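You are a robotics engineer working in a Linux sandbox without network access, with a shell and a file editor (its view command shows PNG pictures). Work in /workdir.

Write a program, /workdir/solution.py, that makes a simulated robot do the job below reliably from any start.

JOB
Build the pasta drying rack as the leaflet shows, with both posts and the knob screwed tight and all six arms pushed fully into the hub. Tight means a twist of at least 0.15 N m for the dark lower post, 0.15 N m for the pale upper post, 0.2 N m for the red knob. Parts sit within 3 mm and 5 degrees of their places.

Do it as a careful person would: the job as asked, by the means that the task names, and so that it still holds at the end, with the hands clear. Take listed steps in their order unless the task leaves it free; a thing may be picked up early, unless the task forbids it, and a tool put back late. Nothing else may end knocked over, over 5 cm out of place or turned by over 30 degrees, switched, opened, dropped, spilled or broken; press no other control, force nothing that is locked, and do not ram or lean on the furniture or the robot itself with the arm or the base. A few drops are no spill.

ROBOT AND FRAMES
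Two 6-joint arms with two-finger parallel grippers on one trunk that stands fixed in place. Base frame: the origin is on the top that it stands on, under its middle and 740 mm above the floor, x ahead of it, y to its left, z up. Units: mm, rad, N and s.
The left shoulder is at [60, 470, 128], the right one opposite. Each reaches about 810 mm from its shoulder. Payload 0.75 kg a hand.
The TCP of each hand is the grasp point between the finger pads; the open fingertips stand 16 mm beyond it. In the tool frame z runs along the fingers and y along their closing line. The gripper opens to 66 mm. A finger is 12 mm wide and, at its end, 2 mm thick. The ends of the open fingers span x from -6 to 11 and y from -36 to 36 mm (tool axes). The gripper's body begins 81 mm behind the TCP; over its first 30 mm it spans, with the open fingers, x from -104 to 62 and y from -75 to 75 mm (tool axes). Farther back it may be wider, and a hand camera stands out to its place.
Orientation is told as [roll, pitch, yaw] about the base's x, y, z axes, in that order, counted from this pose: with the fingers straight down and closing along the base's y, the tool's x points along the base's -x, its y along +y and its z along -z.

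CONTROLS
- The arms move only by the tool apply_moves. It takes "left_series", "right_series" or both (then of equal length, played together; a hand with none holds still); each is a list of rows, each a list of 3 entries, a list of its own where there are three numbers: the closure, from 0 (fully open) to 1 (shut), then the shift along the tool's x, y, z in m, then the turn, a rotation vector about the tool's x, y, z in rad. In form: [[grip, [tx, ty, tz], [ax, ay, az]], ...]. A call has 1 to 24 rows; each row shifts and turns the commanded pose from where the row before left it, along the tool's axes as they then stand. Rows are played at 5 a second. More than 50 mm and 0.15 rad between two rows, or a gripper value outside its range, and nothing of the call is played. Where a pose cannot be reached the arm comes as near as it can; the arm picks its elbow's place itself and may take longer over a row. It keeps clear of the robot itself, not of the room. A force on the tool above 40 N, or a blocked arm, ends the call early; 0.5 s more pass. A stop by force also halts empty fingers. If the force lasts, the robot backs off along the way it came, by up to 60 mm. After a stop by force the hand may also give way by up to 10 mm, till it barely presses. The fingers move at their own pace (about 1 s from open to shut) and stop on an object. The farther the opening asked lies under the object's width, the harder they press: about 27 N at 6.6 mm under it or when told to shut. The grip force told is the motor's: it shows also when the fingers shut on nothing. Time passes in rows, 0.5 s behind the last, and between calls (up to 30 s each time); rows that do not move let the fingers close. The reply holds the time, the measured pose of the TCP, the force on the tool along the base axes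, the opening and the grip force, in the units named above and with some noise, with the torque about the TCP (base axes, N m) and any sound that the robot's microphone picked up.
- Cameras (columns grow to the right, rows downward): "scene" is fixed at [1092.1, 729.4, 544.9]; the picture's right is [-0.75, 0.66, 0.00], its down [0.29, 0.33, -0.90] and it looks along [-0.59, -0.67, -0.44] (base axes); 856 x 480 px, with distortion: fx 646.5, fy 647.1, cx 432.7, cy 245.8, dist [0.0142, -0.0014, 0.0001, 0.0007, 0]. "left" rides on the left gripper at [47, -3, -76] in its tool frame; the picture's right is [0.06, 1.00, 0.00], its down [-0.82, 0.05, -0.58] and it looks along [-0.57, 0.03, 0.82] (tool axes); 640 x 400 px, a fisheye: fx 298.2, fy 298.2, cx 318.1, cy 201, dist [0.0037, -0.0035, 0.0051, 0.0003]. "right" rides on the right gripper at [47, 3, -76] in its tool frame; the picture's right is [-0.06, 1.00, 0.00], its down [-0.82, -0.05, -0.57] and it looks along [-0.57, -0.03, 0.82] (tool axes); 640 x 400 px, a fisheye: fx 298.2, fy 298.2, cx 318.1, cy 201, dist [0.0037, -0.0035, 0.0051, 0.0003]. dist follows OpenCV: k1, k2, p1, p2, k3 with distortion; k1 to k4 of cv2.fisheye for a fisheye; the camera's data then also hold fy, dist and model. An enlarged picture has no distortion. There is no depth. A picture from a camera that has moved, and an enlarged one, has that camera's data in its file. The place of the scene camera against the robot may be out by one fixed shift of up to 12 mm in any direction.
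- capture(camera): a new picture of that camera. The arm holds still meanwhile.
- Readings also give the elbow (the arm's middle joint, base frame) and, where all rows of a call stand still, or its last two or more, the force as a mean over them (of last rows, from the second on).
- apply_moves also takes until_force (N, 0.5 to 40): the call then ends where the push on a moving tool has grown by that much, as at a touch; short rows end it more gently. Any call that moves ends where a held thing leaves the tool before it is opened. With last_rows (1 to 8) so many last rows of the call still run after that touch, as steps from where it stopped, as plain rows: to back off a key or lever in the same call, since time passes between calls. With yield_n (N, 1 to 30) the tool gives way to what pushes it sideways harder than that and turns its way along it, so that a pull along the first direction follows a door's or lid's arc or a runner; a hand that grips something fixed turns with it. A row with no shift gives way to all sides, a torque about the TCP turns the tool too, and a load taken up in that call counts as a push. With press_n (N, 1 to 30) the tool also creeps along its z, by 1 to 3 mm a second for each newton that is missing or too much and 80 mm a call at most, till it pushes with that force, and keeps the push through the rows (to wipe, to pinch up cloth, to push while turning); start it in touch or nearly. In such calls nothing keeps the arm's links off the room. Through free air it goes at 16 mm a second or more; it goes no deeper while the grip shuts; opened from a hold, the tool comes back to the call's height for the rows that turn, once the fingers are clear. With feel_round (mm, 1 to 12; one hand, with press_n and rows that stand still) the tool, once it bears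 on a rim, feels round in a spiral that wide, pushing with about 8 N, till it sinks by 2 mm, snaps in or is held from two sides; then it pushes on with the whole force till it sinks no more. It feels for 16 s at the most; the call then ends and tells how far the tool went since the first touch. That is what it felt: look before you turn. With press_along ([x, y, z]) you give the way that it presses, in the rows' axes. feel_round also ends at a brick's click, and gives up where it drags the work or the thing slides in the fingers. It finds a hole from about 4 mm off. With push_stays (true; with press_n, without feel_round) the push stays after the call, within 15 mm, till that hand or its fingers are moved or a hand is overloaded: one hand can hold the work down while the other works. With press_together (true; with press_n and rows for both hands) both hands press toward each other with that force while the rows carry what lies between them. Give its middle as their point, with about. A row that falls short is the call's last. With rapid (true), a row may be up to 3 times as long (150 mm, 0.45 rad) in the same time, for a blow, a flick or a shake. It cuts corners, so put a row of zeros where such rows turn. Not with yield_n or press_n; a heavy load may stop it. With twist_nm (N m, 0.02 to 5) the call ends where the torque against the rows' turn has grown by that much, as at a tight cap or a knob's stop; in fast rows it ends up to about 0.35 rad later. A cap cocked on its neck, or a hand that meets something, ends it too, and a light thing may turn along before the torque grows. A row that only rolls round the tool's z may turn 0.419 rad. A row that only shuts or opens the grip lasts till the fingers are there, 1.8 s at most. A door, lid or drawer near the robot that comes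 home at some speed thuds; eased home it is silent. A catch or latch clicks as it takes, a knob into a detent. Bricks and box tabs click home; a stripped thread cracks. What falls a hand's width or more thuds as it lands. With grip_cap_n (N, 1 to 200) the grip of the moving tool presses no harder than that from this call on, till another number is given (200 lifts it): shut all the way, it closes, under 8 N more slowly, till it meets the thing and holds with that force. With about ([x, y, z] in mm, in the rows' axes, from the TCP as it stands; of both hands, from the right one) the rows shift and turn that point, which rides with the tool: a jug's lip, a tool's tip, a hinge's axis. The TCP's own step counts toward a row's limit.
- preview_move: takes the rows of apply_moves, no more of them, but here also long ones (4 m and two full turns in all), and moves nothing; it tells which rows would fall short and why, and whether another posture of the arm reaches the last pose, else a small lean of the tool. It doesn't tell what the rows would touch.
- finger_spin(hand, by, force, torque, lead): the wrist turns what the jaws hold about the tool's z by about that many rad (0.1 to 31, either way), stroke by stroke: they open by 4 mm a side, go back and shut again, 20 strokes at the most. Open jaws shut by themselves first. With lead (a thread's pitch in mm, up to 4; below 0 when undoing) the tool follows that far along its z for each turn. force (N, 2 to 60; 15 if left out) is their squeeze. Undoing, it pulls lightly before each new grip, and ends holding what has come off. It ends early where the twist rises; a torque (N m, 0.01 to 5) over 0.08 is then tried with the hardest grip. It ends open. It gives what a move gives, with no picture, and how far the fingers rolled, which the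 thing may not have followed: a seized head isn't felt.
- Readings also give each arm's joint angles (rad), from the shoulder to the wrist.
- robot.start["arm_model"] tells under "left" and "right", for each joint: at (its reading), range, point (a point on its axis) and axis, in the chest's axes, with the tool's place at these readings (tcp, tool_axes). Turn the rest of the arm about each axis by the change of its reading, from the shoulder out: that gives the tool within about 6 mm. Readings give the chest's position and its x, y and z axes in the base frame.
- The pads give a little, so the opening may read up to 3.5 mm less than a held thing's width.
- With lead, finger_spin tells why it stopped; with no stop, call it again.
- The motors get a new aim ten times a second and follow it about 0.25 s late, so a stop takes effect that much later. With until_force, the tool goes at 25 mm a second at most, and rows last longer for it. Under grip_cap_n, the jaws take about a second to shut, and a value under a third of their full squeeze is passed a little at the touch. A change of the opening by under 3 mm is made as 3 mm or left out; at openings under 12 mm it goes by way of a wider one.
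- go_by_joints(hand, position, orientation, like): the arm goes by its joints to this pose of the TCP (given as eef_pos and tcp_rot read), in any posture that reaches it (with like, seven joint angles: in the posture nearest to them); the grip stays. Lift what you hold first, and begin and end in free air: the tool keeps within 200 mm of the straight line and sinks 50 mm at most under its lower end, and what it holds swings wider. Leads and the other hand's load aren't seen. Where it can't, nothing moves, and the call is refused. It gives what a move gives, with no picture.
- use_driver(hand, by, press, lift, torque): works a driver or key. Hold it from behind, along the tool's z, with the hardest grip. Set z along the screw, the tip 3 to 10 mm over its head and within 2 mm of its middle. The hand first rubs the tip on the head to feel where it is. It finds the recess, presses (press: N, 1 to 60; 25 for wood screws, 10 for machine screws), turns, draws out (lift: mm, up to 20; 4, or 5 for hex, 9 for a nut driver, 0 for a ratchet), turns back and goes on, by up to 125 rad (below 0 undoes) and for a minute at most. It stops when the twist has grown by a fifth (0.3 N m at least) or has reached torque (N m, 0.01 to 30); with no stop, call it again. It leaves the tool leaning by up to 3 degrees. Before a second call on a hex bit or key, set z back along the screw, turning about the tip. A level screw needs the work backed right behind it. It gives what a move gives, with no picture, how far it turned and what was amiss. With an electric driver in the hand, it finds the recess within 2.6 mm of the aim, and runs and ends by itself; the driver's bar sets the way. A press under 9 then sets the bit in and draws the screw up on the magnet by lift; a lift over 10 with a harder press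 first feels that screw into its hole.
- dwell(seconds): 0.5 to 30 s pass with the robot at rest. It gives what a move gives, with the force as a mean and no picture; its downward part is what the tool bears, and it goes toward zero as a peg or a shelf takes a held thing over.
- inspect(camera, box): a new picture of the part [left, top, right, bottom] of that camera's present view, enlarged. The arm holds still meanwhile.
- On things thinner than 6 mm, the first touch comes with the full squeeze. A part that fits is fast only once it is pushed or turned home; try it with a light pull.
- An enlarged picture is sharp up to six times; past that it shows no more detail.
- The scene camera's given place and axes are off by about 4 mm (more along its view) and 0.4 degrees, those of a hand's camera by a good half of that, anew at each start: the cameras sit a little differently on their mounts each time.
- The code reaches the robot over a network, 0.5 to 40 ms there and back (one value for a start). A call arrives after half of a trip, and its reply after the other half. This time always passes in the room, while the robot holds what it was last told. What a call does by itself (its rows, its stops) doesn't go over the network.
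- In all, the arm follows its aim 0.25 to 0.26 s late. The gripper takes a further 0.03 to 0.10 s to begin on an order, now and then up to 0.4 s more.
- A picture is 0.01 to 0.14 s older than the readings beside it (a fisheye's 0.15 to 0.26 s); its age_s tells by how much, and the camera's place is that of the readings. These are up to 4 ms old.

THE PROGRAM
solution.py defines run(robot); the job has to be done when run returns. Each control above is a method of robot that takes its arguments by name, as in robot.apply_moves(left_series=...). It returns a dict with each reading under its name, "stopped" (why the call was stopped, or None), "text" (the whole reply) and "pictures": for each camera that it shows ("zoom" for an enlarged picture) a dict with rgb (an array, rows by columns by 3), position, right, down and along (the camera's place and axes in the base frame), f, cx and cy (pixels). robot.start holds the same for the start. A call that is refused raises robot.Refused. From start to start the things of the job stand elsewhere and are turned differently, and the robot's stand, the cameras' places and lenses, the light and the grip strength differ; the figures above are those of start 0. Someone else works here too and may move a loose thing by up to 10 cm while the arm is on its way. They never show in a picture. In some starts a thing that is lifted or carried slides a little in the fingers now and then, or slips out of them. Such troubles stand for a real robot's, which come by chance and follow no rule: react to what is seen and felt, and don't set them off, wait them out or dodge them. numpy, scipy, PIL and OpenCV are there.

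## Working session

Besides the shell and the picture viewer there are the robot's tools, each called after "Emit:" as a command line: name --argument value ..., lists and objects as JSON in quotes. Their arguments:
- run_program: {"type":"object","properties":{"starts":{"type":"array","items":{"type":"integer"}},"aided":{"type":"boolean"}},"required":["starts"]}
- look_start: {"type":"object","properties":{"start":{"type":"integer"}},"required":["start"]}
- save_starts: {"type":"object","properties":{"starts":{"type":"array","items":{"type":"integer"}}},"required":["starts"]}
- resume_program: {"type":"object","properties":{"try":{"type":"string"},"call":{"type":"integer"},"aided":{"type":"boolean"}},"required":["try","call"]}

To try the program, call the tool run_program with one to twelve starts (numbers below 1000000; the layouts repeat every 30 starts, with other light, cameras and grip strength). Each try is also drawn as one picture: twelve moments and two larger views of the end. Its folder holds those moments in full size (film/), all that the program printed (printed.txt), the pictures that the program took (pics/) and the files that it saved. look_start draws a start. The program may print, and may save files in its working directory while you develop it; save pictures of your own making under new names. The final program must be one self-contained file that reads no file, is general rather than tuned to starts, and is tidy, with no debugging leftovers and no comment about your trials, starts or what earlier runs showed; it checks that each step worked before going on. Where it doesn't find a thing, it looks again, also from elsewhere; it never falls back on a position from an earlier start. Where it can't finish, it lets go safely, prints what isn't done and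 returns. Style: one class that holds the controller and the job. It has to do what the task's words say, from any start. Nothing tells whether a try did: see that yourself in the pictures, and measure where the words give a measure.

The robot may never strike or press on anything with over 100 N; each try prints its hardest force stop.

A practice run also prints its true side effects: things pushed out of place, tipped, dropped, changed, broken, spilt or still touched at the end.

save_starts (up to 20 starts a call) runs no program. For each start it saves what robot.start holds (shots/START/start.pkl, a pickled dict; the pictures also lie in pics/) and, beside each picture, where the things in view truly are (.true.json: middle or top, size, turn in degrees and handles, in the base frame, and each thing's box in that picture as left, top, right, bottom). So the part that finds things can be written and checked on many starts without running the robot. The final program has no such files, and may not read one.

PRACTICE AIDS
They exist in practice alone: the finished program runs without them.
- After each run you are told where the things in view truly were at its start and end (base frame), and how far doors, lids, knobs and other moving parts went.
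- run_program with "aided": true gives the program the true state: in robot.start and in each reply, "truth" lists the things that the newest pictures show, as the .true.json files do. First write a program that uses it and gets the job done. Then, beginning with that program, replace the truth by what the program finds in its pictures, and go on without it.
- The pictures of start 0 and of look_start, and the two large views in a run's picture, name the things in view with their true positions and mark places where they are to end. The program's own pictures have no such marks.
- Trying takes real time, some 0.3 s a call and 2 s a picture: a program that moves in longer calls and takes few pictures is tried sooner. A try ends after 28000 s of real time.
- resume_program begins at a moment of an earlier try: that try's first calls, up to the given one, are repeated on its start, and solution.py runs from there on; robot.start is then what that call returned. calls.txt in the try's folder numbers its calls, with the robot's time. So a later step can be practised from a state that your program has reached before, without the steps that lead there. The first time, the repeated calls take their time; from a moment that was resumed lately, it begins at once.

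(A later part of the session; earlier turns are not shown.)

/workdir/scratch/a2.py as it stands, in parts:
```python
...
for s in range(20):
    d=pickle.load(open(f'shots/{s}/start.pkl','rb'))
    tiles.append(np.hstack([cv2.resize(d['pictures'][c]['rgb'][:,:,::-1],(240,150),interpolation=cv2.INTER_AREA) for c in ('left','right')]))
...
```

Emit:
run_program --starts '[0,1,7]' --aided true

```text
start 0: the program ran to its end; ended at 140 s after 113 calls; force stops 0; side effects: none; picture: runs/005_start0/film.png
truly, at the start (base frame, mm): marble foot middle [563.0, 69.0, 19.0], turned -149.0 degrees; six-sided hub middle [469.0, -221.0, 23.0], turned 98.0 degrees; wooden arm middle [521.0, 338.0, 23.0], turned 90.0 degrees; wooden arm middle [556.0, -254.0, 23.0], turned 98.0 degrees; wooden arm middle [571.0, 338.0, 23.0], turned 90.0 degrees; wooden arm middle [605.0, -247.0, 23.0], turned 98.0 degrees; wooden arm middle [621.0, 338.0, 23.0], turned 90.0 degrees; wooden arm middle [655.0, -240.0, 23.0], turned 98.0 degrees; dark lower post middle [478.0, -321.0, 62.0], turned 98.0 degrees; pale upper post middle [407.0, 370.0, 20.0], turned -91.0 degrees; red knob middle [353.0, 332.0, 17.0], turned -30.0 degrees; pasta drying rack leaflet middle [218.0, 25.0, 133.0], turned 93.0 degrees; blue parts tray middle [524.0, 338.0, 12.0], turned 90.0 degrees
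truly, at the end (base frame, mm): marble foot middle [563.0, 69.0, 19.0], turned -149.0 degrees; six-sided hub middle [469.0, -221.0, 23.0], turned 98.0 degrees; wooden arm middle [521.0, 338.0, 23.0], turned 90.0 degrees; wooden arm middle [556.0, -254.0, 23.0], turned 98.0 degrees; wooden arm middle [571.0, 338.0, 23.0], turned 90.0 degrees; wooden arm middle [605.0, -247.0, 23.0], turned 98.0 degrees; wooden arm middle [621.0, 338.0, 23.0], turned 90.0 degrees; wooden arm middle [655.0, -240.0, 23.0], turned 98.0 degrees; dark lower post middle [478.0, -321.0, 62.0], turned 98.0 degrees; pale upper post middle [407.0, 370.0, 20.0], turned -91.0 degrees; red knob middle [353.0, 332.0, 17.0], turned -30.0 degrees; blue parts tray middle [524.0, 338.0, 12.0], turned 90.0 degrees; blue parts tray middle [560.0, -254.0, 12.0], turned 98.0 degrees
4  -13.11] F [-1.6 -0.7  1.9] T [-0.04 -0.05  0.04] op 65.9 0.1
[400, 330, 260] t 72.5 p [361.9 447.7 317.2] err [-38.1 117.7  57.2] rot [ -1.49  11.05 -13.5 ] F [-13.    0.  -11.5] T [-0.07 -0.35 -0.02] op 65.9 0.1
[540, -400, 170] t 88.6 p [ 543.  -397.7  156.8] err [  3.    2.3 -13.2] rot [-0.8   1.5  -0.09] F [12.5  3.7  0. ] T [ 0.17 -0.21  0.04] op 65.9 0.1
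[560, -200, 170] t 94.6 p [ 541.6 -253.5  167.2] err [-18.4 -53.5  -2.8] rot [-0.84 15.29 40.18] F [-6.1 -4.4 -0.4] T [ 0.03 -0.25  0.07] op 65.9 0.1
[560, -120, 190] t 101.0 p [ 497.2 -197.5  192.1] err [-62.8 -77.5   2.1] rot [-3.39 15.56 24.9 ] F [-7.4 -2.5 -0.5] T [ 0.   -0.23 -0.18] op 65.9 0.0
[520, -330, 170] t 110.5 p [ 546.7 -403.9  177.2] err [ 26.7 -73.9   7.2] rot [-2.8  16.08 25.91] F [-13.8  -2.6  -5.2] T [-0.01 -0.3   0.04] op 65.9 0.1
[620, -330, 170] t 113.0 p [ 560.1 -397.5  159.8] err [-59.9 -67.5 -10.2] rot [-4.75 16.56 13.36] F [21.5  1.5  4.5] T [-0.1   0.25 -0.04] op 65.9 0.1
[560, -150, 180] t 117.1 p [ 462.8 -235.3  191.9] err [-97.2 -85.3  11.9] rot [-4.72 14.71 12.92] F [7.4 3.2 6. ] T [-0.14  0.16 -0.06] op 65.9 0.1
[480, -330, 170] t 119.7 p [ 430.4 -426.4  204.2] err [-49.6 -96.4  34.2] rot [-4.39 15.89 13.15] F [14.2  3.4  2.9] T [ 0.07 -0.09  0.01] op 65.9 0.1
[420, -330, 200] t 122.2 p [ 381.7 -436.5  250.5] err [ -38.3 -106.5   50.5] rot [-4.34 15.57 13.16] F [14.3  3.   4.1] T [ 0.   -0.25  0.03] op 65.9 0.0
[420, -330, 180] t 123.9 p [ 375.2 -438.3  232.7] err [ -44.8 -108.3   52.7] rot [-4.65 15.6  13.1 ] F [11.6  4.2  4.6] T [ 0.03  0.29 -0.11] op 65.9 0.0
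[420, -330, 180] t 126.5 p [ 371.8 -439.8  239.7] err [ -48.2 -109.8   59.7] rot [-4.71 14.08 13.21] F [-4.7  1.5 -2.3] T [-0.13 -0.29 -0.1 ] op 65.9 0.1
[450, -330, 180] t 128.3 p [ 394.  -435.3  230.9] err [ -56.  -105.3   50.9] rot [ 0.3  10.59 11.99] F [-14.4  -2.8  -6.2] T [ 0.12 -0.27  0.02] op 65.9 0.1
[450, -330, 180] t 130.9 p [ 396.7 -434.2  225.8] err [ -53.3 -104.2   45.8] rot [-0.03 11.78 11.76] F [11.6  1.6  5. ] T [-0.12  0.27  0.02] op 65.9 0.0
[500, -100, 200] t 133.9 p [ 398.  -200.4  243.7] err [-102.  -100.4   43.7] rot [-0.83 10.67 11.59] F [-8.9 -5.4 -4.3] T [-0.04 -0.12 -0.02] op 65.9 0.1
[500, -250, 200] t 136.0 p [ 431.4 -346.   241.1] err [-68.6 -96.   41.1] rot [-0.11 10.56 11.78] F [4.5 0.7 3.2] T [-0.09 -0.23 -0.18] op 65.9 0.0
[400, -330, 260] t 139.8 p [ 359.  -442.9  317.8] err [ -41.  -112.9   57.8] rot [-0.04 10.5  12.24] F [-7.6  0.  -6.2] T [ 0.1  -0.14 -0.01] op 65.9 0.0

start 1: the program ran to its end; ended at 139 s after 113 calls; force stops 0; side effects: none; picture: runs/005_start1/film.png
truly, at the start (base frame, mm): marble foot middle [526.0, 14.0, 19.0], turned -2.0 degrees; six-sided hub middle [459.0, -306.0, 23.0], turned 88.0 degrees; wooden arm middle [516.0, 255.0, 23.0], turned 90.0 degrees; wooden arm middle [539.0, -353.0, 23.0], turned 88.0 degrees; wooden arm middle [566.0, 255.0, 23.0], turned 90.0 degrees; wooden arm middle [589.0, -355.0, 23.0], turned 88.0 degrees; wooden arm middle [616.0, 255.0, 23.0], turned 90.0 degrees; wooden arm middle [639.0, -356.0, 23.0], turned 88.0 degrees; dark lower post middle [451.0, -405.0, 62.0], turned 88.0 degrees; pale upper post middle [461.0, 330.0, 19.0], turned 100.0 degrees; red knob middle [361.0, 340.0, 17.0], turned 3.0 degrees; pasta drying rack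 leaflet middle [218.0, 9.0, 133.0], turned 84.0 degrees; blue parts tray middle [520.0, 255.0, 12.0], turned 90.0 degrees; blue parts tray middle [543.0, -353.0, 12.0], turned 88.0 degrees
truly, at the end (base frame, mm): marble foot middle [526.0, 14.0, 19.0], turned -2.0 degrees; six-sided hub middle [459.0, -306.0, 23.0], turned 88.0 degrees; wooden arm middle [516.0, 255.0, 23.0], turned 90.0 degrees; wooden arm middle [539.0, -353.0, 23.0], turned 88.0 degrees; wooden arm middle [566.0, 255.0, 23.0], turned 90.0 degrees; wooden arm middle [589.0, -355.0, 23.0], turned 88.0 degrees; wooden arm middle [616.0, 255.0, 23.0], turned 90.0 degrees; wooden arm middle [639.0, -356.0, 23.0], turned 88.0 degrees; dark lower post middle [451.0, -405.0, 62.0], turned 88.0 degrees; pale upper post middle [461.0, 330.0, 19.0], turned 100.0 degrees; red knob middle [361.0, 340.0, 17.0], turned 3.0 degrees; blue parts tray middle [543.0, -353.0, 12.0], turned 88.0 degrees; blue parts tray middle [520.0, 255.0, 12.0], turned 90.0 degrees
59  10.54 -12.3 ] F [ 5.1 -1.6  2.5] T [ 0.13 -0.26  0.2 ] op 66.1 0.0
[400, 330, 260] t 71.2 p [359.8 444.  317.7] err [-40.2 114.   57.7] rot [ -0.69  10.36 -12.52] F [-11.2   0.8  -9.5] T [-0.09 -0.34 -0.03] op 66.1 0.1
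[540, -400, 170] t 87.2 p [ 539.8 -397.3  155.9] err [ -0.2   2.7 -14.1] rot [ 0.51  1.78 -0.05] F [19.9  6.5  3.5] T [ 0.06  0.23 -0.06] op 66.1 0.1
[560, -200, 170] t 93.1 p [ 540.7 -248.   171.1] err [-19.3 -48.    1.1] rot [ 0.69 12.73 36.18] F [-2.2 -2.   2.5] T [ 0.17 -0.24  0.1 ] op 66.1 0.0
[560, -120, 190] t 99.4 p [ 500.2 -187.1  195.6] err [-59.8 -67.1   5.6] rot [-0.9  13.29 25.01] F [-10.2  -3.7  -1.5] T [-0.02 -0.2  -0.21] op 66.1 0.2
[520, -330, 170] t 108.9 p [ 550.2 -392.   174. ] err [ 30.2 -62.    4. ] rot [-0.39 13.5  25.96] F [12.1  2.   5.3] T [-0.04  0.26  0.06] op 66.1 0.1
[620, -330, 170] t 111.5 p [ 565.2 -384.3  156.2] err [-54.8 -54.3 -13.8] rot [-1.94 14.68 13.54] F [21.7  3.2  4.1] T [-0.12  0.26  0.01] op 66.1 0.0
[560, -150, 180] t 115.8 p [ 466.9 -224.3  193.7] err [-93.1 -74.3  13.7] rot [-2.19 12.93 13.09] F [-4.  -2.   0.6] T [-0.04 -0.01 -0.03] op 66.1 0.0
[480, -330, 170] t 118.4 p [ 432.1 -415.6  196.8] err [-47.9 -85.6  26.8] rot [-1.8  14.14 13.34] F [14.5  3.1  4.6] T [ 0.02  0.28 -0.01] op 66.1 0.1
[420, -330, 200] t 120.8 p [ 384.3 -428.6  241.4] err [-35.7 -98.6  41.4] rot [-1.92 13.65 13.61] F [13.2  3.1  4.3] T [-0.02 -0.2  -0.01] op 66.1 0.0
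[420, -330, 180] t 122.6 p [ 377.9 -430.2  221.3] err [ -42.1 -100.2   41.3] rot [-1.81 13.72 13.25] F [12.5  4.3  3.9] T [ 0.    0.28 -0.07] op 66.1 0.0
[420, -330, 180] t 125.1 p [ 375.8 -429.6  229.6] err [-44.2 -99.6  49.6] rot [-2.26 12.22 13.44] F [-2.2  1.9  0.1] T [-0.13 -0.2  -0.13] op 66.1 0.1
[450, -330, 180] t 127.3 p [ 401.2 -424.6  220.5] err [-48.8 -94.6  40.5] rot [-0.5  11.43 12.86] F [-15.   -1.6  -5. ] T [ 0.04 -0.3   0.  ] op 66.1 0.1
[450, -330, 180] t 129.9 p [ 404.  -424.4  215.4] err [-46.  -94.4  35.4] rot [-0.92 12.86 13.13] F [11.3  2.6  4.2] T [-0.13  0.24  0.02] op 66.1 0.1
[500, -100, 200] t 132.8 p [ 400.7 -191.1  230.5] err [-99.3 -91.1  30.5] rot [-1.3  11.64 12.73] F [-10.   -6.7  -6.9] T [ 0.06 -0.25 -0.1 ] op 66.1 0.0
[500, -250, 200] t 135.0 p [ 434.6 -333.4  228. ] err [-65.4 -83.4  28. ] rot [-0.91 11.66 13.21] F [6.5 0.9 3.2] T [-0.13 -0.18 -0.14] op 66.1 0.1
[400, -330, 260] t 138.8 p [ 369.8 -430.2  307.4] err [ -30.2 -100.2   47.4] rot [-0.65 11.43 13.29] F [-11.8  -2.5  -9.3] T [ 0.13 -0.24  0.04] op 66.1 0.1

start 7: the program ran to its end; ended at 128 s after 112 calls; force stops 1, the hardest at 40 N; side effects: none; picture: runs/005_start7/film.png
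truly, at the start (base frame, mm): marble foot middle [624.0, -35.0, 19.0], turned -90.0 degrees; six-sided hub middle [435.0, -315.0, 23.0], turned 73.0 degrees; wooden arm middle [494.0, 297.0, 23.0], turned 98.0 degrees; wooden arm middle [499.0, -383.0, 23.0], turned 73.0 degrees; wooden arm middle [544.0, 304.0, 23.0], turned 98.0 degrees; wooden arm middle [546.0, -397.0, 23.0], turned 73.0 degrees; wooden arm middle [593.0, 311.0, 23.0], turned 98.0 degrees; wooden arm middle [594.0, -412.0, 23.0], turned 73.0 degrees; dark lower post middle [400.0, -410.0, 62.0], turned 73.0 degrees; pale upper post middle [379.0, 346.0, 74.0], turned 71.0 degrees; red knob middle [385.0, 236.0, 22.0], turned -154.0 degrees; blue parts tray middle [498.0, 298.0, 12.0], turned 98.0 degrees; pasta drying rack leaflet middle [198.0, -139.0, 133.0], turned 97.0 degrees; blue parts tray middle [502.0, -384.0, 12.0], turned 73.0 degrees
truly, at the end (base frame, mm): marble foot middle [624.0, -35.0, 19.0], turned -90.0 degrees; six-sided hub middle [435.0, -315.0, 23.0], turned 73.0 degrees; wooden arm middle [494.0, 297.0, 23.0], turned 98.0 degrees; wooden arm middle [499.0, -383.0, 23.0], turned 73.0 degrees; wooden arm middle [544.0, 304.0, 23.0], turned 98.0 degrees; wooden arm middle [546.0, -397.0, 23.0], turned 73.0 degrees; wooden arm middle [593.0, 311.0, 23.0], turned 98.0 degrees; wooden arm middle [594.0, -412.0, 23.0], turned 73.0 degrees; dark lower post middle [400.0, -410.0, 62.0], turned 73.0 degrees; pale upper post middle [379.0, 346.0, 74.0], turned 71.0 degrees; red knob middle [385.0, 236.0, 22.0], turned -154.0 degrees; pasta drying rack leaflet middle [198.0, -139.0, 133.0], turned 97.0 degrees; blue parts tray middle [502.0, -384.0, 12.0], turned 73.0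 degrees; blue parts tray middle [498.0, 298.0, 12.0], turned 98.0 degrees
6  2.6] T [-0.09  0.3   0.  ] op 66.0 0.0
[540, -400, 170] t 88.7 p [ 541.8 -399.1  154.8] err [  1.8   0.9 -15.2] rot [-0.98  1.66  0.08] F [20.4  5.6  3.1] T [ 0.04  0.33 -0.17] op 66.0 0.1
STOP stopped in row 5 (right hand): the force on the tool passed its limit at 40 N (the readings are from after the stop); the commanded pose is now the measured one
[560, -200, 170] t 94.6 p [ 539.3 -253.8  162.3] err [0. 0. 0.] rot [0. 0. 0.] F [ 0.6  0.6 -0.1] T [-0.11  0.03 -0.03] op 66.0 0.1
[560, -120, 190] t 95.6 p [ 538.9 -252.9  162.1] err [ -21.1 -132.9  -27.9] rot [ -25.89   10.6  -137.2 ] F [7.3 4.1 4.2] T [-0.08  0.08 -0.11] op 66.0 0.0
[520, -330, 170] t 100.3 p [ 534.3 -248.3  170.3] err [14.3 81.7  0.3] rot [-20.66   5.41  24.78] F [9.4 5.4 8.2] T [ 0.21 -0.25  0.15] op 66.0 0.0
[620, -330, 170] t 101.8 p [ 535.7 -247.9  169.3] err [-84.3  82.1  -0.7] rot [-30.16  17.28  -7.2 ] F [15.1  9.7 10.8] T [ 0.01  0.21 -0.01] op 66.0 0.1
[560, -150, 180] t 104.5 p [ 535.2 -242.1  146.4] err [-24.8 -92.1 -33.6] rot [-22.3   -4.22 -32.83] F [-3.5 -1.9 -6.1] T [-0.2   0.23 -0.15] op 66.0 0.0
[480, -330, 170] t 107.1 p [ 369.4 -344.8  191.4] err [-110.6  -14.8   21.4] rot [-21.27  -4.85 -32.61] F [10.4  6.1  2.9] T [-0.21  0.19 -0.12] op 66.0 0.1
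[420, -330, 200] t 109.5 p [ 321.  -302.8  207.2] err [-99.   27.2   7.2] rot [-21.33  -5.34 -32.58] F [ 6.9  5.3 -0.5] T [ 0.15 -0.3   0.07] op 66.0 0.0
[420, -330, 180] t 111.3 p [ 317.3 -311.7  195.3] err [-102.7   18.3   15.3] rot [-20.22  -5.54 -32.49] F [-7.7 -7.8 -3.2] T [ 0.3  -0.16  0.07] op 66.0 0.1
[420, -330, 180] t 113.9 p [ 318.9 -310.6  191.4] err [-101.1   19.4   11.4] rot [-21.43  -5.36 -32.7 ] F [7.2 7.7 3.9] T [-0.24  0.2  -0.1 ] op 66.0 0.1
[450, -330, 180] t 116.0 p [ 341.2 -326.3  200.9] err [-108.8    3.7   20.9] rot [-20.61  -5.83 -32.44] F [-10.8  -4.7  -4.2] T [ 0.03 -0.34 -0.04] op 66.0 0.1
[450, -330, 180] t 118.6 p [ 344.6 -325.6  196.2] err [-105.4    4.4   16.2] rot [-21.32  -5.09 -32.35] F [7.5 8.7 2.3] T [-0.19  0.22 -0.16] op 66.0 0.1
[500, -100, 200] t 121.6 p [ 508.5 -166.   157.7] err [  8.5 -66.  -42.3] rot [-20.64  -5.46 -32.61] F [-12.5 -10.4  -3.6] T [-0.09 -0.02 -0.04] op 66.0 0.1
[500, -250, 200] t 123.8 p [ 429.2 -280.   196.3] err [-70.8 -30.   -3.7] rot [-21.55  -5.24 -32.71] F [8.8 9.  3. ] T [-0.23  0.19 -0.15] op 66.0 0.1
[400, -330, 260] t 127.5 p [ 301.2 -273.2  265.9] err [-98.8  56.8   5.9] rot [-20.73  -5.85 -32.4 ] F [-6.9 -7.7 -6.2] T [ 0.17 -0.26  0.1 ] op 66.0 0.0
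```

```bash
cd /workdir
python3 - <<'E'
import cv2,numpy as np,pickle
ims=[]
for s in (0,1):
    L=pickle.load(open(f'runs/005_start{s}/log.pkl','rb'))
    z=[l['pics']['zoom']['rgb'][:,:,::-1] for l in L if 'zoom' in l['pics']]
    print(len(z))
    ims+= z[7:10] if s==0 else z[10:13]
ims=[i[:,130:730] for i in ims]
cv2.imwrite('scratch/a.jpg',np.vstack([np.hstack(ims[:3]),np.hstack(ims[3:])]))
E
```

```text
13
13
```

View /workdir/scratch/a.jpg

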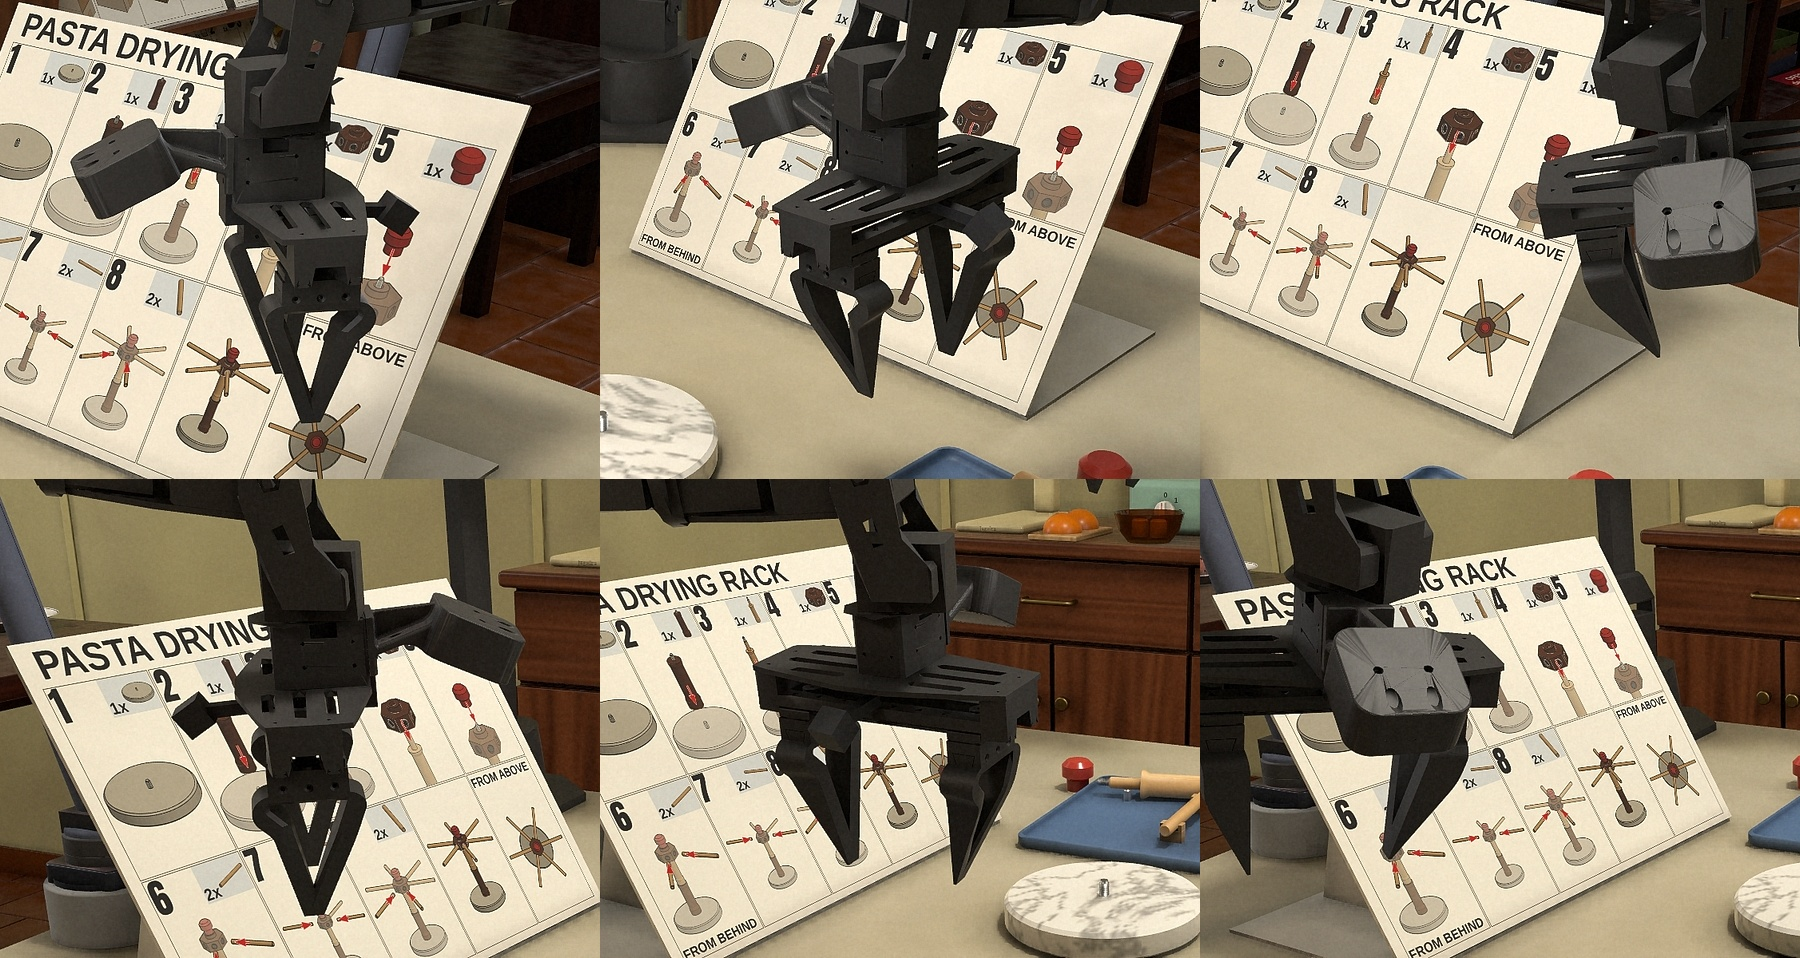

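```bash
cd /workdir; mkdir -p src; cat > src/a_head.py <<'E'
"""Builds the pasta drying rack with two soft arms, guided by fitting the parts' outlines to camera pictures."""
from types import SimpleNamespace as Record

import cv2
import numpy as np
from scipy.spatial.transform import Rotation

EX, EY, EZ = np.eye(3)
DOWN = np.diag([-1.0, 1.0, -1.0])
rad = np.radians
norm = np.linalg.norm


# ---------------------------------------------------------------- poses (4 x 4 matrices, mm)

def unit(v):
    return v / (norm(v, axis=-1, keepdims=True) + 1e-12)


def turn(v):
    """Rotation matrix of a rotation vector."""
    angle = float(np.sqrt(v[0] * v[0] + v[1] * v[1] + v[2] * v[2]))
    if angle < 1e-12:
        return np.eye(3)
    k = np.array([[0, -v[2], v[1]], [v[2], 0, -v[0]], [-v[1], v[0], 0]]) / angle
    return np.eye(3) + np.sin(angle) * k + (1 - np.cos(angle)) * k @ k


def rotvec(r):
    return Rotation.from_matrix(r[:3, :3]).as_rotvec()


def pose(p=(0, 0, 0), r=None):
    t = np.eye(4)
    t[:3, 3] = p
    if r is not None:
        t[:3, :3] = r
    return t


def inv(t):
    return pose(-t[:3, :3].T @ t[:3, 3], t[:3, :3].T)


def apply(t, points):
    return np.asarray(points, float) @ t[:3, :3].T + t[:3, 3]


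def shifted(t, d):
    return pose(t[:3, 3] + d, t[:3, :3])


def turned(t, v, about):
    """The pose t turned by the rotation vector v about a point, all in the base frame."""
    r = turn(v)
    return pose(r @ (t[:3, 3] - about) + about, r @ t[:3, :3])


def swing(a, b):
    """The shortest rotation vector that takes direction a to direction b."""
    axis = np.cross(a, b)
    return unit(axis) * np.arctan2(norm(axis), np.dot(a, b))


def frame(z, x):
    """Axes with the given z and an x as near as possible to the given one."""
    z = unit(np.asarray(z, float))
    y = unit(np.cross(z, x))
    return np.column_stack([np.cross(y, z), y, z])


def heading(angle):
    return np.array([np.cos(angle), np.sin(angle), 0.0])


def azimuth(v):
    return float(np.arctan2(v[1], v[0]))


def wrap(angle, period=2 * np.pi):
    return (angle + period / 2) % period - period / 2


def blend(a, b, s):
    return pose(a[:3, 3] + s * (b[:3, 3] - a[:3, 3]), a[:3, :3] @ turn(s * rotvec(a[:3, :3].T @ b[:3, :3])))

E
cat > tools/dv.py <<'E'
# dev helpers: load library + logs
import sys,os,glob,pickle,json
ROOT='/workdir'
def source(upto='z'):
    return '\n'.join(open(f).read() for f in sorted(glob.glob(ROOT+'/src/*.py')) if os.path.basename(f)[0]<=upto)
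def load(g,upto='z'):
    for f in sorted(glob.glob(ROOT+'/src/*.py')):
        if os.path.basename(f)[0]<=upto: exec(compile(open(f).read(),f,'exec'),g)
    g['np'].set_printoptions(precision=2,suppress=True,linewidth=200)
E
cat > scratch/meas.py <<'E'
# rectify each zoom onto the plane through the part's axis that faces the camera, with a mm grid
import sys; sys.path.insert(0,'tools'); import dv; dv.load(globals())
import pickle
def rect(pic,base,ax,h,w,sc=7):
    view=unit(base+ax*h/2-pic['position']); side=unit(np.cross(view,ax))
    zz,rr=np.mgrid[h+8:-12:-1/sc,-w:w:1/sc]
    X=base+zz[...,None]*ax+rr[...,None]*side-pic['position']
    u=pic['cx']+pic['f']*(X@pic['right'])/(X@pic['along']); v=pic['cy']+pic['f']*(X@pic['down'])/(X@pic['along'])
    im=cv2.remap(pic['rgb'][:,:,::-1],u.astype('f4'),v.astype('f4'),cv2.INTER_CUBIC)
    im=(255*(im/255.)**0.7).astype('u1')
    for z in range(-10,int(h)+8,10):
        y=int((h+8-z)*sc); cv2.line(im,(0,y),(25,y),(0,255,0),1); cv2.putText(im,str(z),(2,y-2),0,0.4,(0,255,0),1)
    return im
L=pickle.load(open('runs/005_start7/log.pkl','rb')); L1=pickle.load(open('runs/005_start1/log.pkl','rb'))
z=[l['pics']['zoom'] for l in L if 'zoom' in l['pics']]; z1=[l['pics']['zoom'] for l in L1 if 'zoom' in l['pics']]
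a=rect(z[3],np.array([379,346,5.]),EZ,140,32); b=rect(z1[2],np.array([451,-405,5.]),EZ,140,32)
c=np.vstack([rect(z[4],np.array([385,236,5.]),EZ,60,50),rect(z1[1],np.array([459,-306,5.]),EZ,60,50)])
cv2.imwrite('scratch/a.jpg',np.hstack([a,b,c]),[1,92])
E
python3 scratch/meas.py
```

```text
(no output)
```

View /workdir/scratch/a.jpg

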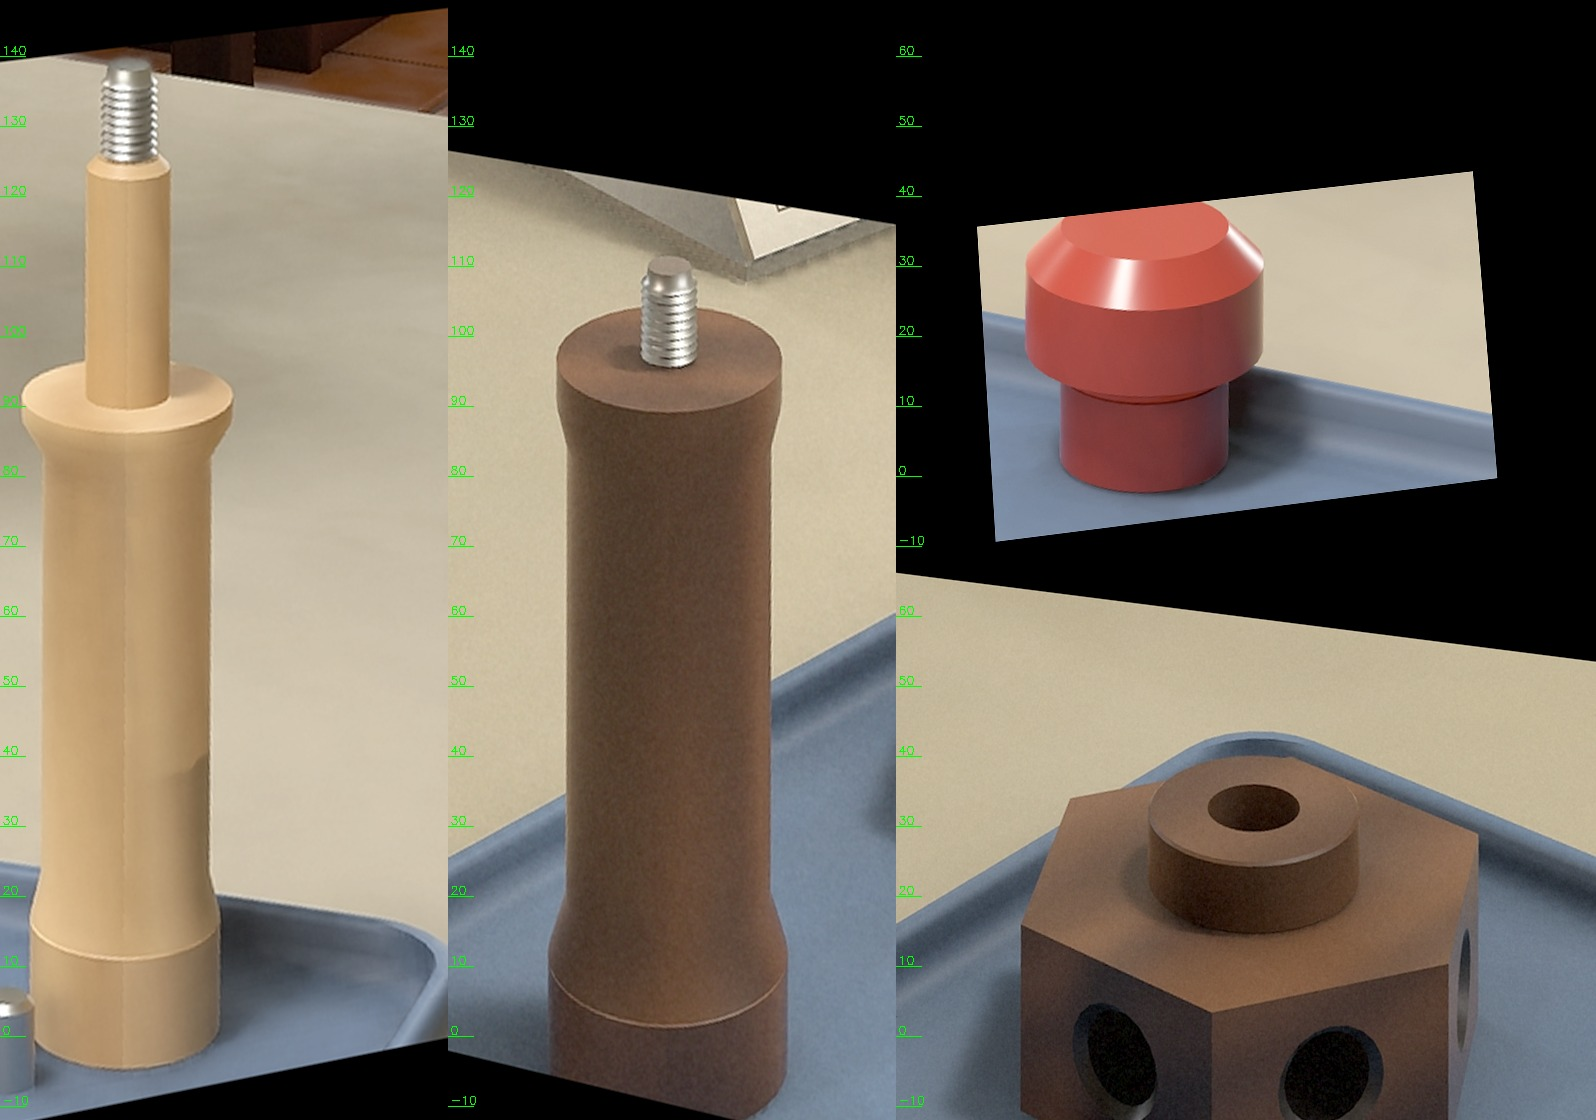

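```bash
cd /workdir; cat > src/b_shapes.py <<'E'

# ---------------------------------------------------------------- the parts' shapes

def stud(base, top):
    return [(3.8, base, "steel"), (3.8, top - 1.0, "steel"), (3.0, top, "steel"), (0, top, "steel")]


def lathe(material, points, tip=()):
    return [(r, z, material) for r, z in points] + list(tip)


# Turned profiles (radius, height, material of the stretch that ends there), bottom to top.
PROFILES = {
    "foot": lathe("marble", [(0, 0), (78.5, 0), (80, 1.5), (80, 21), (77, 24), (3.8, 24)], stud(24, 37)[1:]),
    "dark": lathe("dark", [(0, 0), (17, 0), (17, 15), (14.5, 23), (14.5, 88), (16, 94), (16, 100), (3.8, 100)],
                  stud(100, 113)[1:]),
    "pale": lathe("pale", [(0, 0), (13.5, 0), (13.5, 15), (12, 22), (12, 82), (15, 88), (15, 90), (6, 90), (6, 123),
                           (4.5, 124.5), (3.8, 124.5)], stud(124.5, 137)[1:]),
    "knob": lathe("red", [(0, 0), (12, 0), (12, 14), (17, 18), (17, 28), (12, 33), (0, 33)]),
    "hub": lathe("dark", [(30, 26), (15, 26), (15, 36), (6.5, 36), (6.5, 30)]),
    "arm": lathe("pale", [(0, -70), (5, -70), (6, -69), (6, 69), (5, 70), (0, 70)]),
}
HUB_FLAT, HUB_SIDE, HOLE_Z, HOLE_MOUTH, HOLE_BORE = 30.0, 26.0, 13.0, 7.7, 6.2
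HOLES = np.array([heading(rad(60 * k)) for k in range(6)])
TRAY_HALF, TRAY_CORNER, TRAY_RIM, TRAY_FLOOR = np.array([140.0, 110.0]), 16.0, 10.0, 5.0
SPAN = {"foot": (0, 37, 80), "dark": (0, 113, 17), "pale": (0, 137, 15), "knob": (0, 33, 17), "hub": (0, 36, 35),
        "arm": (-70, 70, 6), "tray": (0, TRAY_RIM, 175)}


def part(kind, at):
    return Record(kind=kind, at=at)


def middle(body):
    low, high, _ = SPAN[body.kind]
    return apply(body.at, [0, 0, (low + high) / 2])


def bound(kind):
    low, high, radius = SPAN[kind]
    return float(np.hypot((high - low) / 2, radius))


def tray_distance(p):
    d = np.abs(p[..., :2]) - TRAY_HALF + TRAY_CORNER
    return norm(np.maximum(d, 0), axis=-1) + np.minimum(d.max(-1), 0) - TRAY_CORNER


def inside(kind, p, skin):
    """Which points (in the part's own frame) lie deeper than skin within it."""
    z = p[..., 2]
    low, high, _ = SPAN[kind]
    within = (z > low + skin) & (z < high - skin)
    if kind == "tray":
        return within & (tray_distance(p) < -skin) & ((z < TRAY_FLOOR - skin) | (tray_distance(p) > skin - 4))
    r = np.hypot(p[..., 0], p[..., 1])
    if kind == "hub":
        flat = np.abs(p @ HOLES[:3].T).max(-1)
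        return within & (r > 6.5 + skin) & (((flat < HUB_FLAT - skin) & (z < HUB_SIDE - skin)) | (r < 15 - skin))
    radii, heights = np.array([row[:2] for row in PROFILES[kind][1:-1]]).T
    heights = heights + 1e-4 * np.arange(len(heights))
    return within & (r < np.minimum(np.interp(z - skin, heights, radii), np.interp(z + skin, heights, radii)) - skin)


def line_points(a, b, outward, step):
    n = max(1, int(norm(b - a) / step))
    s = (np.arange(n) + 0.5) / n
    return a + s[:, None] * (b - a), np.tile(unit(b - a), (n, 1)), np.tile(outward, (n, 1))


def ring(radius, step):
    n = int(np.clip(2 * np.pi * radius / step, 10, 160))
    a = (np.arange(n) + 0.5) * 2 * np.pi / n
    return np.column_stack([np.cos(a), np.sin(a), 0 * a]), np.column_stack([-np.sin(a), np.cos(a), 0 * a])


def lathe_outline(profile, eye, step):
    rz = np.array([row[:2] for row in profile], float)
    along = unit(np.diff(rz, axis=0))
    normal = np.column_stack([along[:, 1], -along[:, 0]])
    reach, bearing = np.hypot(eye[0], eye[1]), azimuth(eye)
    for i, (nr, nz) in enumerate(normal):
        if nr < 0.3 or norm(rz[i + 1] - rz[i]) < 2.5:
            continue
        c = (nr * rz[i, 0] - nz * (eye[2] - rz[i, 1])) / (nr * reach + 1e-9)
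        for side in (-1, 1) if abs(c) < 1 else ():
            e = heading(bearing + side * np.arccos(c))
            ends = [e * r + EZ * z for r, z in rz[i:i + 2]]
            yield *line_points(*ends, e * nr + EZ * nz, step), True, profile[i + 1][2]
    for i in range(1, len(rz) - 1):
        bend = along[i - 1, 0] * along[i, 1] - along[i - 1, 1] * along[i, 0]
        if rz[i, 0] < 2 or bend <= 0:
            continue
        e, tangent = ring(rz[i, 0], step)
        p = e * rz[i, 0] + EZ * rz[i, 1]
        faces = [e * nr + EZ * nz for nr, nz in normal[i - 1:i + 1]]
        front = [(face * unit(eye - p)).sum(1) for face in faces]
        rim = (front[0] > 0) != (front[1] > 0)
        crease = (np.minimum(*front) > 0.12) & (bend > 0.5)
        for keep, is_rim in ((rim, True), (crease, False)):
            yield p[keep], tangent[keep], (faces[0] + faces[1])[keep], is_rim, profile[i][2]


def hub_outline(eye, step):
    corners = [heading(rad(60 * k - 30)) * HUB_FLAT / np.cos(rad(30)) for k in range(7)]
    front = HOLES @ eye > HUB_FLAT
    top = EZ * HUB_SIDE
    for k in range(6):
        a, b, out = corners[k], corners[k + 1], HOLES[k]
        edges = [(a, b, out - EZ, eye[2] < 0), (a + top, b + top, out + EZ, eye[2] > HUB_SIDE),
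                 (a, a + top, out + HOLES[k - 1], front[k - 1])]
        for start, end, outward, other in edges:
            if front[k] or other:
                yield *line_points(start, end, outward, step), bool(front[k] != other), "dark"
        centre = out * HUB_FLAT + EZ * HOLE_Z
        if unit(eye - centre) @ out > 0.3:
            e, tangent = ring(HOLE_MOUTH, step * 0.7)
            axes = frame(out, EZ)
            yield centre + e @ axes.T * HOLE_MOUTH, tangent @ axes.T, e @ axes.T, False, "dark"


def tray_outline(eye, step):
    """The rim is taken as a round bead, of which the outer and upper limit shows against the table."""
    bead = 2.0
    inner = TRAY_HALF - TRAY_CORNER
    points, outward = [], []
    for k in range(4):
        centre = np.append(inner * [(1, 1), (-1, 1), (-1, -1), (1, -1)][k], 0)
        following = np.append(inner * [(-1, 1), (-1, -1), (1, -1), (1, 1)][k], 0)
        for a in (22, 45, 68):
            outward.append(heading(rad(90 * k + a)))
            points.append(centre)
        side = line_points(centre, following, heading(rad(90 * k + 90)), step * 1.5)
        points += list(side[0])
        outward += list(side[2])
    outward = np.array(outward)
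    p = np.array(points) + outward * (TRAY_CORNER - bead) + EZ * (TRAY_RIM - bead)
    tangent = np.cross(EZ, outward)
    normal = unit(np.cross(tangent, eye - p))
    normal *= np.sign((normal * outward).sum(1))[:, None]
    far = normal[:, 2] > -0.15
    yield (p + normal * bead)[far], tangent[far], normal[far], True, "blue"


def outline(kind, eye, step):
    """Points, tangents and outward directions of the edges that show from eye, all in the part's frame."""
    if kind == "tray":
        pieces = list(tray_outline(eye, step))
    else:
        pieces = list(lathe_outline(PROFILES[kind], eye, step))
        if kind == "hub":
            pieces += list(hub_outline(eye, step))
    counts = [len(piece[0]) for piece in pieces]
    return Record(point=np.vstack([piece[0] for piece in pieces]), tangent=np.vstack([piece[1] for piece in pieces]),
                  outward=np.vstack([piece[2] for piece in pieces]),
                  rim=np.repeat([piece[3] for piece in pieces], counts),
                  material=np.repeat([piece[4] for piece in pieces], counts))


def hidden(points, eye, bodies):
    """Which points one of the bodies hides from eye."""
    ray, length = unit(eye - points), norm(eye - points, axis=1)
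    result = np.zeros(len(points), bool)
    for body in bodies:
        centre, radius = middle(body), bound(body.kind) + 1
        nearest = ((centre - points) * ray).sum(1)
        half = np.sqrt(np.maximum(radius ** 2 - ((centre - points) ** 2).sum(1) + nearest ** 2, 0))
        start, end = np.maximum(nearest - half, 0.8), np.minimum(nearest + half, length)
        test = (end > start) & ~result
        if body.kind == "tray" or not test.any():
            continue
        s = np.linspace(0, 1, 48) ** 1.5
        depth = start[test, None] + (end - start)[test, None] * s
        samples = apply(inv(body.at), points[test, None] + ray[test, None] * depth[..., None])
        result[test] = inside(body.kind, samples, 0.25).any(1)
    return result

E
cat > src/c_views.py <<'E'

# ---------------------------------------------------------------- pictures

def make_view(picture):
    axes = np.column_stack([picture["right"], picture["down"], picture["along"]]).astype(float)
    return Record(rgb=np.asarray(picture["rgb"]), told=pose(picture["position"], Rotation.from_matrix(axes).as_matrix()),
                  focal=np.array([picture["f"], picture.get("fy", picture["f"])], float),
                  centre=np.array([picture["cx"], picture["cy"]], float), model=picture.get("model", "pinhole"),
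                  dist=np.asarray(picture.get("dist", np.zeros(5)), float))


def to_pixels(view, local):
    """Pixels of points given in the camera's own frame."""
    xy, z = local[..., :2], local[..., 2:]
    k = view.dist
    if view.model == "fisheye":
        r = norm(xy, axis=-1, keepdims=True) + 1e-9
        t = np.arctan2(r, z)
        xy = xy / r * t * (1 + t ** 2 * (k[0] + t ** 2 * (k[1] + t ** 2 * (k[2] + t ** 2 * k[3]))))
    else:
        xy = xy / np.maximum(z, 1.0)
        if view.model == "radial":
            x, y = xy[..., 0], xy[..., 1]
            r2 = np.minimum(x * x + y * y, 2.0)
            gain = 1 + r2 * (k[0] + r2 * (k[1] + r2 * k[4]))
            xy = np.stack([x * gain + 2 * k[2] * x * y + k[3] * (r2 + 2 * x * x),
                           y * gain + k[2] * (r2 + 2 * y * y) + 2 * k[3] * x * y], -1)
    return view.centre + xy * view.focal


def project(view, camera, points):
    return to_pixels(view, apply(inv(camera), points))


def in_picture(view, pixels, margin=0.0):
    size = np.array(view.rgb.shape[1::-1])
    fits = ((pixels >= margin) & (pixels <= size - 1 - margin)).all(-1)
    if view.model == "fisheye":
        fits &= norm(pixels - view.centre, axis=-1) < 1.07 * view.focal[0] - margin
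    return fits


def sample(image, pixels):
    flat = pixels.reshape(-1, pixels.shape[-2], 2).astype(np.float32)
    values = [cv2.remap(image, rows[..., 0], rows[..., 1], cv2.INTER_LINEAR, borderMode=cv2.BORDER_REPLICATE)
              for rows in np.array_split(flat, len(flat) // 30000 + 1)]
    return np.concatenate(values).reshape(pixels.shape[:-1] + image.shape[2:])

E
cat > tools/draw.py <<'E'
def draw(view,camera,bodies,scale=1,gamma=0.75,box=None,col=(0,255,0)):
    im=(255*(view.rgb[:,:,::-1]/255.)**gamma).astype('u1'); im=cv2.resize(im,None,fx=scale,fy=scale,interpolation=cv2.INTER_CUBIC)
    eye=camera[:3,3]
    for b in bodies:
        step=max(0.6,norm(middle(b)-eye)/view.focal[0]*7/scale)
        o=outline(b.kind,apply(inv(b.at),eye),step); P=apply(b.at,o.point); v=~hidden(P,eye,bodies)
        for u,r in zip((project(view,camera,P)[v]+0.5)*scale-0.5,o.rim[v]):
            if np.abs(u).max()<1e4: cv2.circle(im,(int(u[0]*16),int(u[1]*16)),14,col if r else (255,0,255),-1,cv2.LINE_AA,4)
    return im
def truth_bodies(T):
    out=[]
    for t in T:
        c=np.array(t['centre'],float); n=t['name']; y=rad(t['yaw']); k={'marble foot':'foot','six-sided hub':'hub','wooden arm':'arm','dark lower post':'dark','pale upper post':'pale','red knob':'knob','blue parts tray':'tray'}.get(n)
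        if k is None: continue
        if k=='arm': c[2]=23; out.append(part(k,pose(c,frame(heading(y),EZ))))
        elif k=='tray': out.append(part(k,pose([c[0],c[1],0],turn(EZ*(y-np.pi/2)))))
        elif t['tilt']<3: out.append(part(k,pose([c[0],c[1],t['foot_top_z'][0]],turn(EZ*y))))
    return out
def alltruth(s):
    th={}
    for c in ['scene','left','right']:
        for t in json.load(open(f'/workdir/shots/{s}/pics/000_{c}.true.json'))['things']: th[(t['name'],tuple(t['centre']))]=t
    return list(th.values())
import json,pickle
E
cat > scratch/col.py <<'E'
import sys; sys.path.insert(0,'tools'); import dv; dv.load(globals()); exec(open('tools/draw.py').read())
# colour clouds per material, scene pictures with truth
import matplotlib; matplotlib.use('Agg')
E
python3 scratch/col.py; python3 -c "import PIL; print(PIL.__version__)"; pip list 2>/dev/null | head -30
```

```text
12.3.0Traceback (most recent call last):
  File "/workdir/scratch/col.py", line 3, in <module>
    import matplotlib; matplotlib.use('Agg')
    ^^^^^^^^^^^^^^^^^
ModuleNotFoundError: No module named 'matplotlib'
```

```bash
cd /workdir; cat > scratch/col.py <<'E'
import sys; sys.path.insert(0,'tools'); import dv; dv.load(globals()); exec(open('tools/draw.py').read())
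S=420
A=np.zeros((2,3,S,S,3)); N=np.zeros((2,3,S,S))
for s in range(20):
    d=pickle.load(open(f'shots/{s}/start.pkl','rb')); B=truth_bodies(alltruth(s))
    for ci,c in enumerate(('scene','left')):
        v=make_view(d['pictures'][c])
        g=np.mgrid[345:690:2,-450:450:2].reshape(2,-1).T; G=np.c_[g,np.full(len(g),10)]
        u=project(v,v.told,G); ok=in_picture(v,u,3)
        px=sample(cv2.GaussianBlur(v.rgb,(0,0),0.7),u[ok][None])[0].astype(float)
        near=np.min([norm(G[ok]-middle(b),axis=1)-bound(b.kind) for b in B],0)
        t=px[(near>10)&(px.max(1)>70)]
        if len(t)<500: continue
        t=np.median(t,0); print(s,c,t,end='; ')
        l=np.log(px+4)-np.log(t+4)
        a=l[:,0]-l[:,1]; b=l[:,1]-l[:,2]; y=l[:,1]*0.5+l[:,0]*0.3+l[:,2]*0.2
        for k,(p,q) in enumerate((((a+0.6)/2.4,(b+0.9)/1.8),((a+0.6)/2.4,(0.7-y)/3.2),((b+0.9)/1.8,(0.7-y)/3.2))):
            i=np.clip((q*S).astype(int),0,S-1); j=np.clip((p*S).astype(int),0,S-1)
            np.add.at(A[ci,k],(i,j),px); np.add.at(N[ci,k],(i,j),1)
rows=[]
for ci in range(2):
    r=[]
    for k in range(3):
        al=np.clip(N[ci,k]/4,0,1)[...,None]; im=(A[ci,k]/np.maximum(N[ci,k],1)[...,None])*al+np.array([150,255,200])*(1-al)
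        im=cv2.resize(im[:,:,::-1].astype('u1'),(630,630),interpolation=cv2.INTER_NEAREST)
        xs=(-0.6,2.4) if k<2 else (-0.9,1.8); ys=(-0.9,1.8) if k==0 else (0.7,-3.2)
        for t in np.arange(-2.4,2,0.3):
            x=int((t-xs[0])/xs[1]*630); y=int((t-ys[0])/ys[1]*630)
            cv2.putText(im,f'{t:.1f}',(x,625),0,0.4,(0,0,0)); cv2.line(im,(x,600),(x,630),(0,0,0)); cv2.putText(im,f'{t:.1f}',(0,y),0,0.4,(0,0,0)); cv2.line(im,(0,y),(30,y),(0,0,0))
        r.append(im)
    rows.append(np.hstack(r))
cv2.imwrite('scratch/a.jpg',np.vstack(rows))
E
python3 scratch/col.py
```

```text
Traceback (most recent call last):
  File "/workdir/scratch/col.py", line 10, in <module>
    px=sample(cv2.GaussianBlur(v.rgb,(0,0),0.7),u[ok][None])[0].astype(float)
       ~~~~~~^^^^^^^^^^^^^^^^^^^^^^^^^^^^^^^^^^^^^^^^^^^^^^^
  File "/workdir/src/c_views.py", line 45, in sample
    values = [cv2.remap(image, rows[..., 0], rows[..., 1], cv2.INTER_LINEAR, borderMode=cv2.BORDER_REPLICATE)
              ~~~~~~~~~^^^^^^^^^^^^^^^^^^^^^^^^^^^^^^^^^^^^^^^^^^^^^^^^^^^^^^^^^^^^^^^^^^^^^^^^^^^^^^^^^^^^^^
cv2.error: OpenCV(4.12.0) /io/opencv/modules/imgproc/src/imgwarp.cpp:1713: error: (-215:Assertion failed) dst.cols < SHRT_MAX && dst.rows < SHRT_MAX && src.cols < SHRT_MAX && src.rows < SHRT_MAX in function 'remap'
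```

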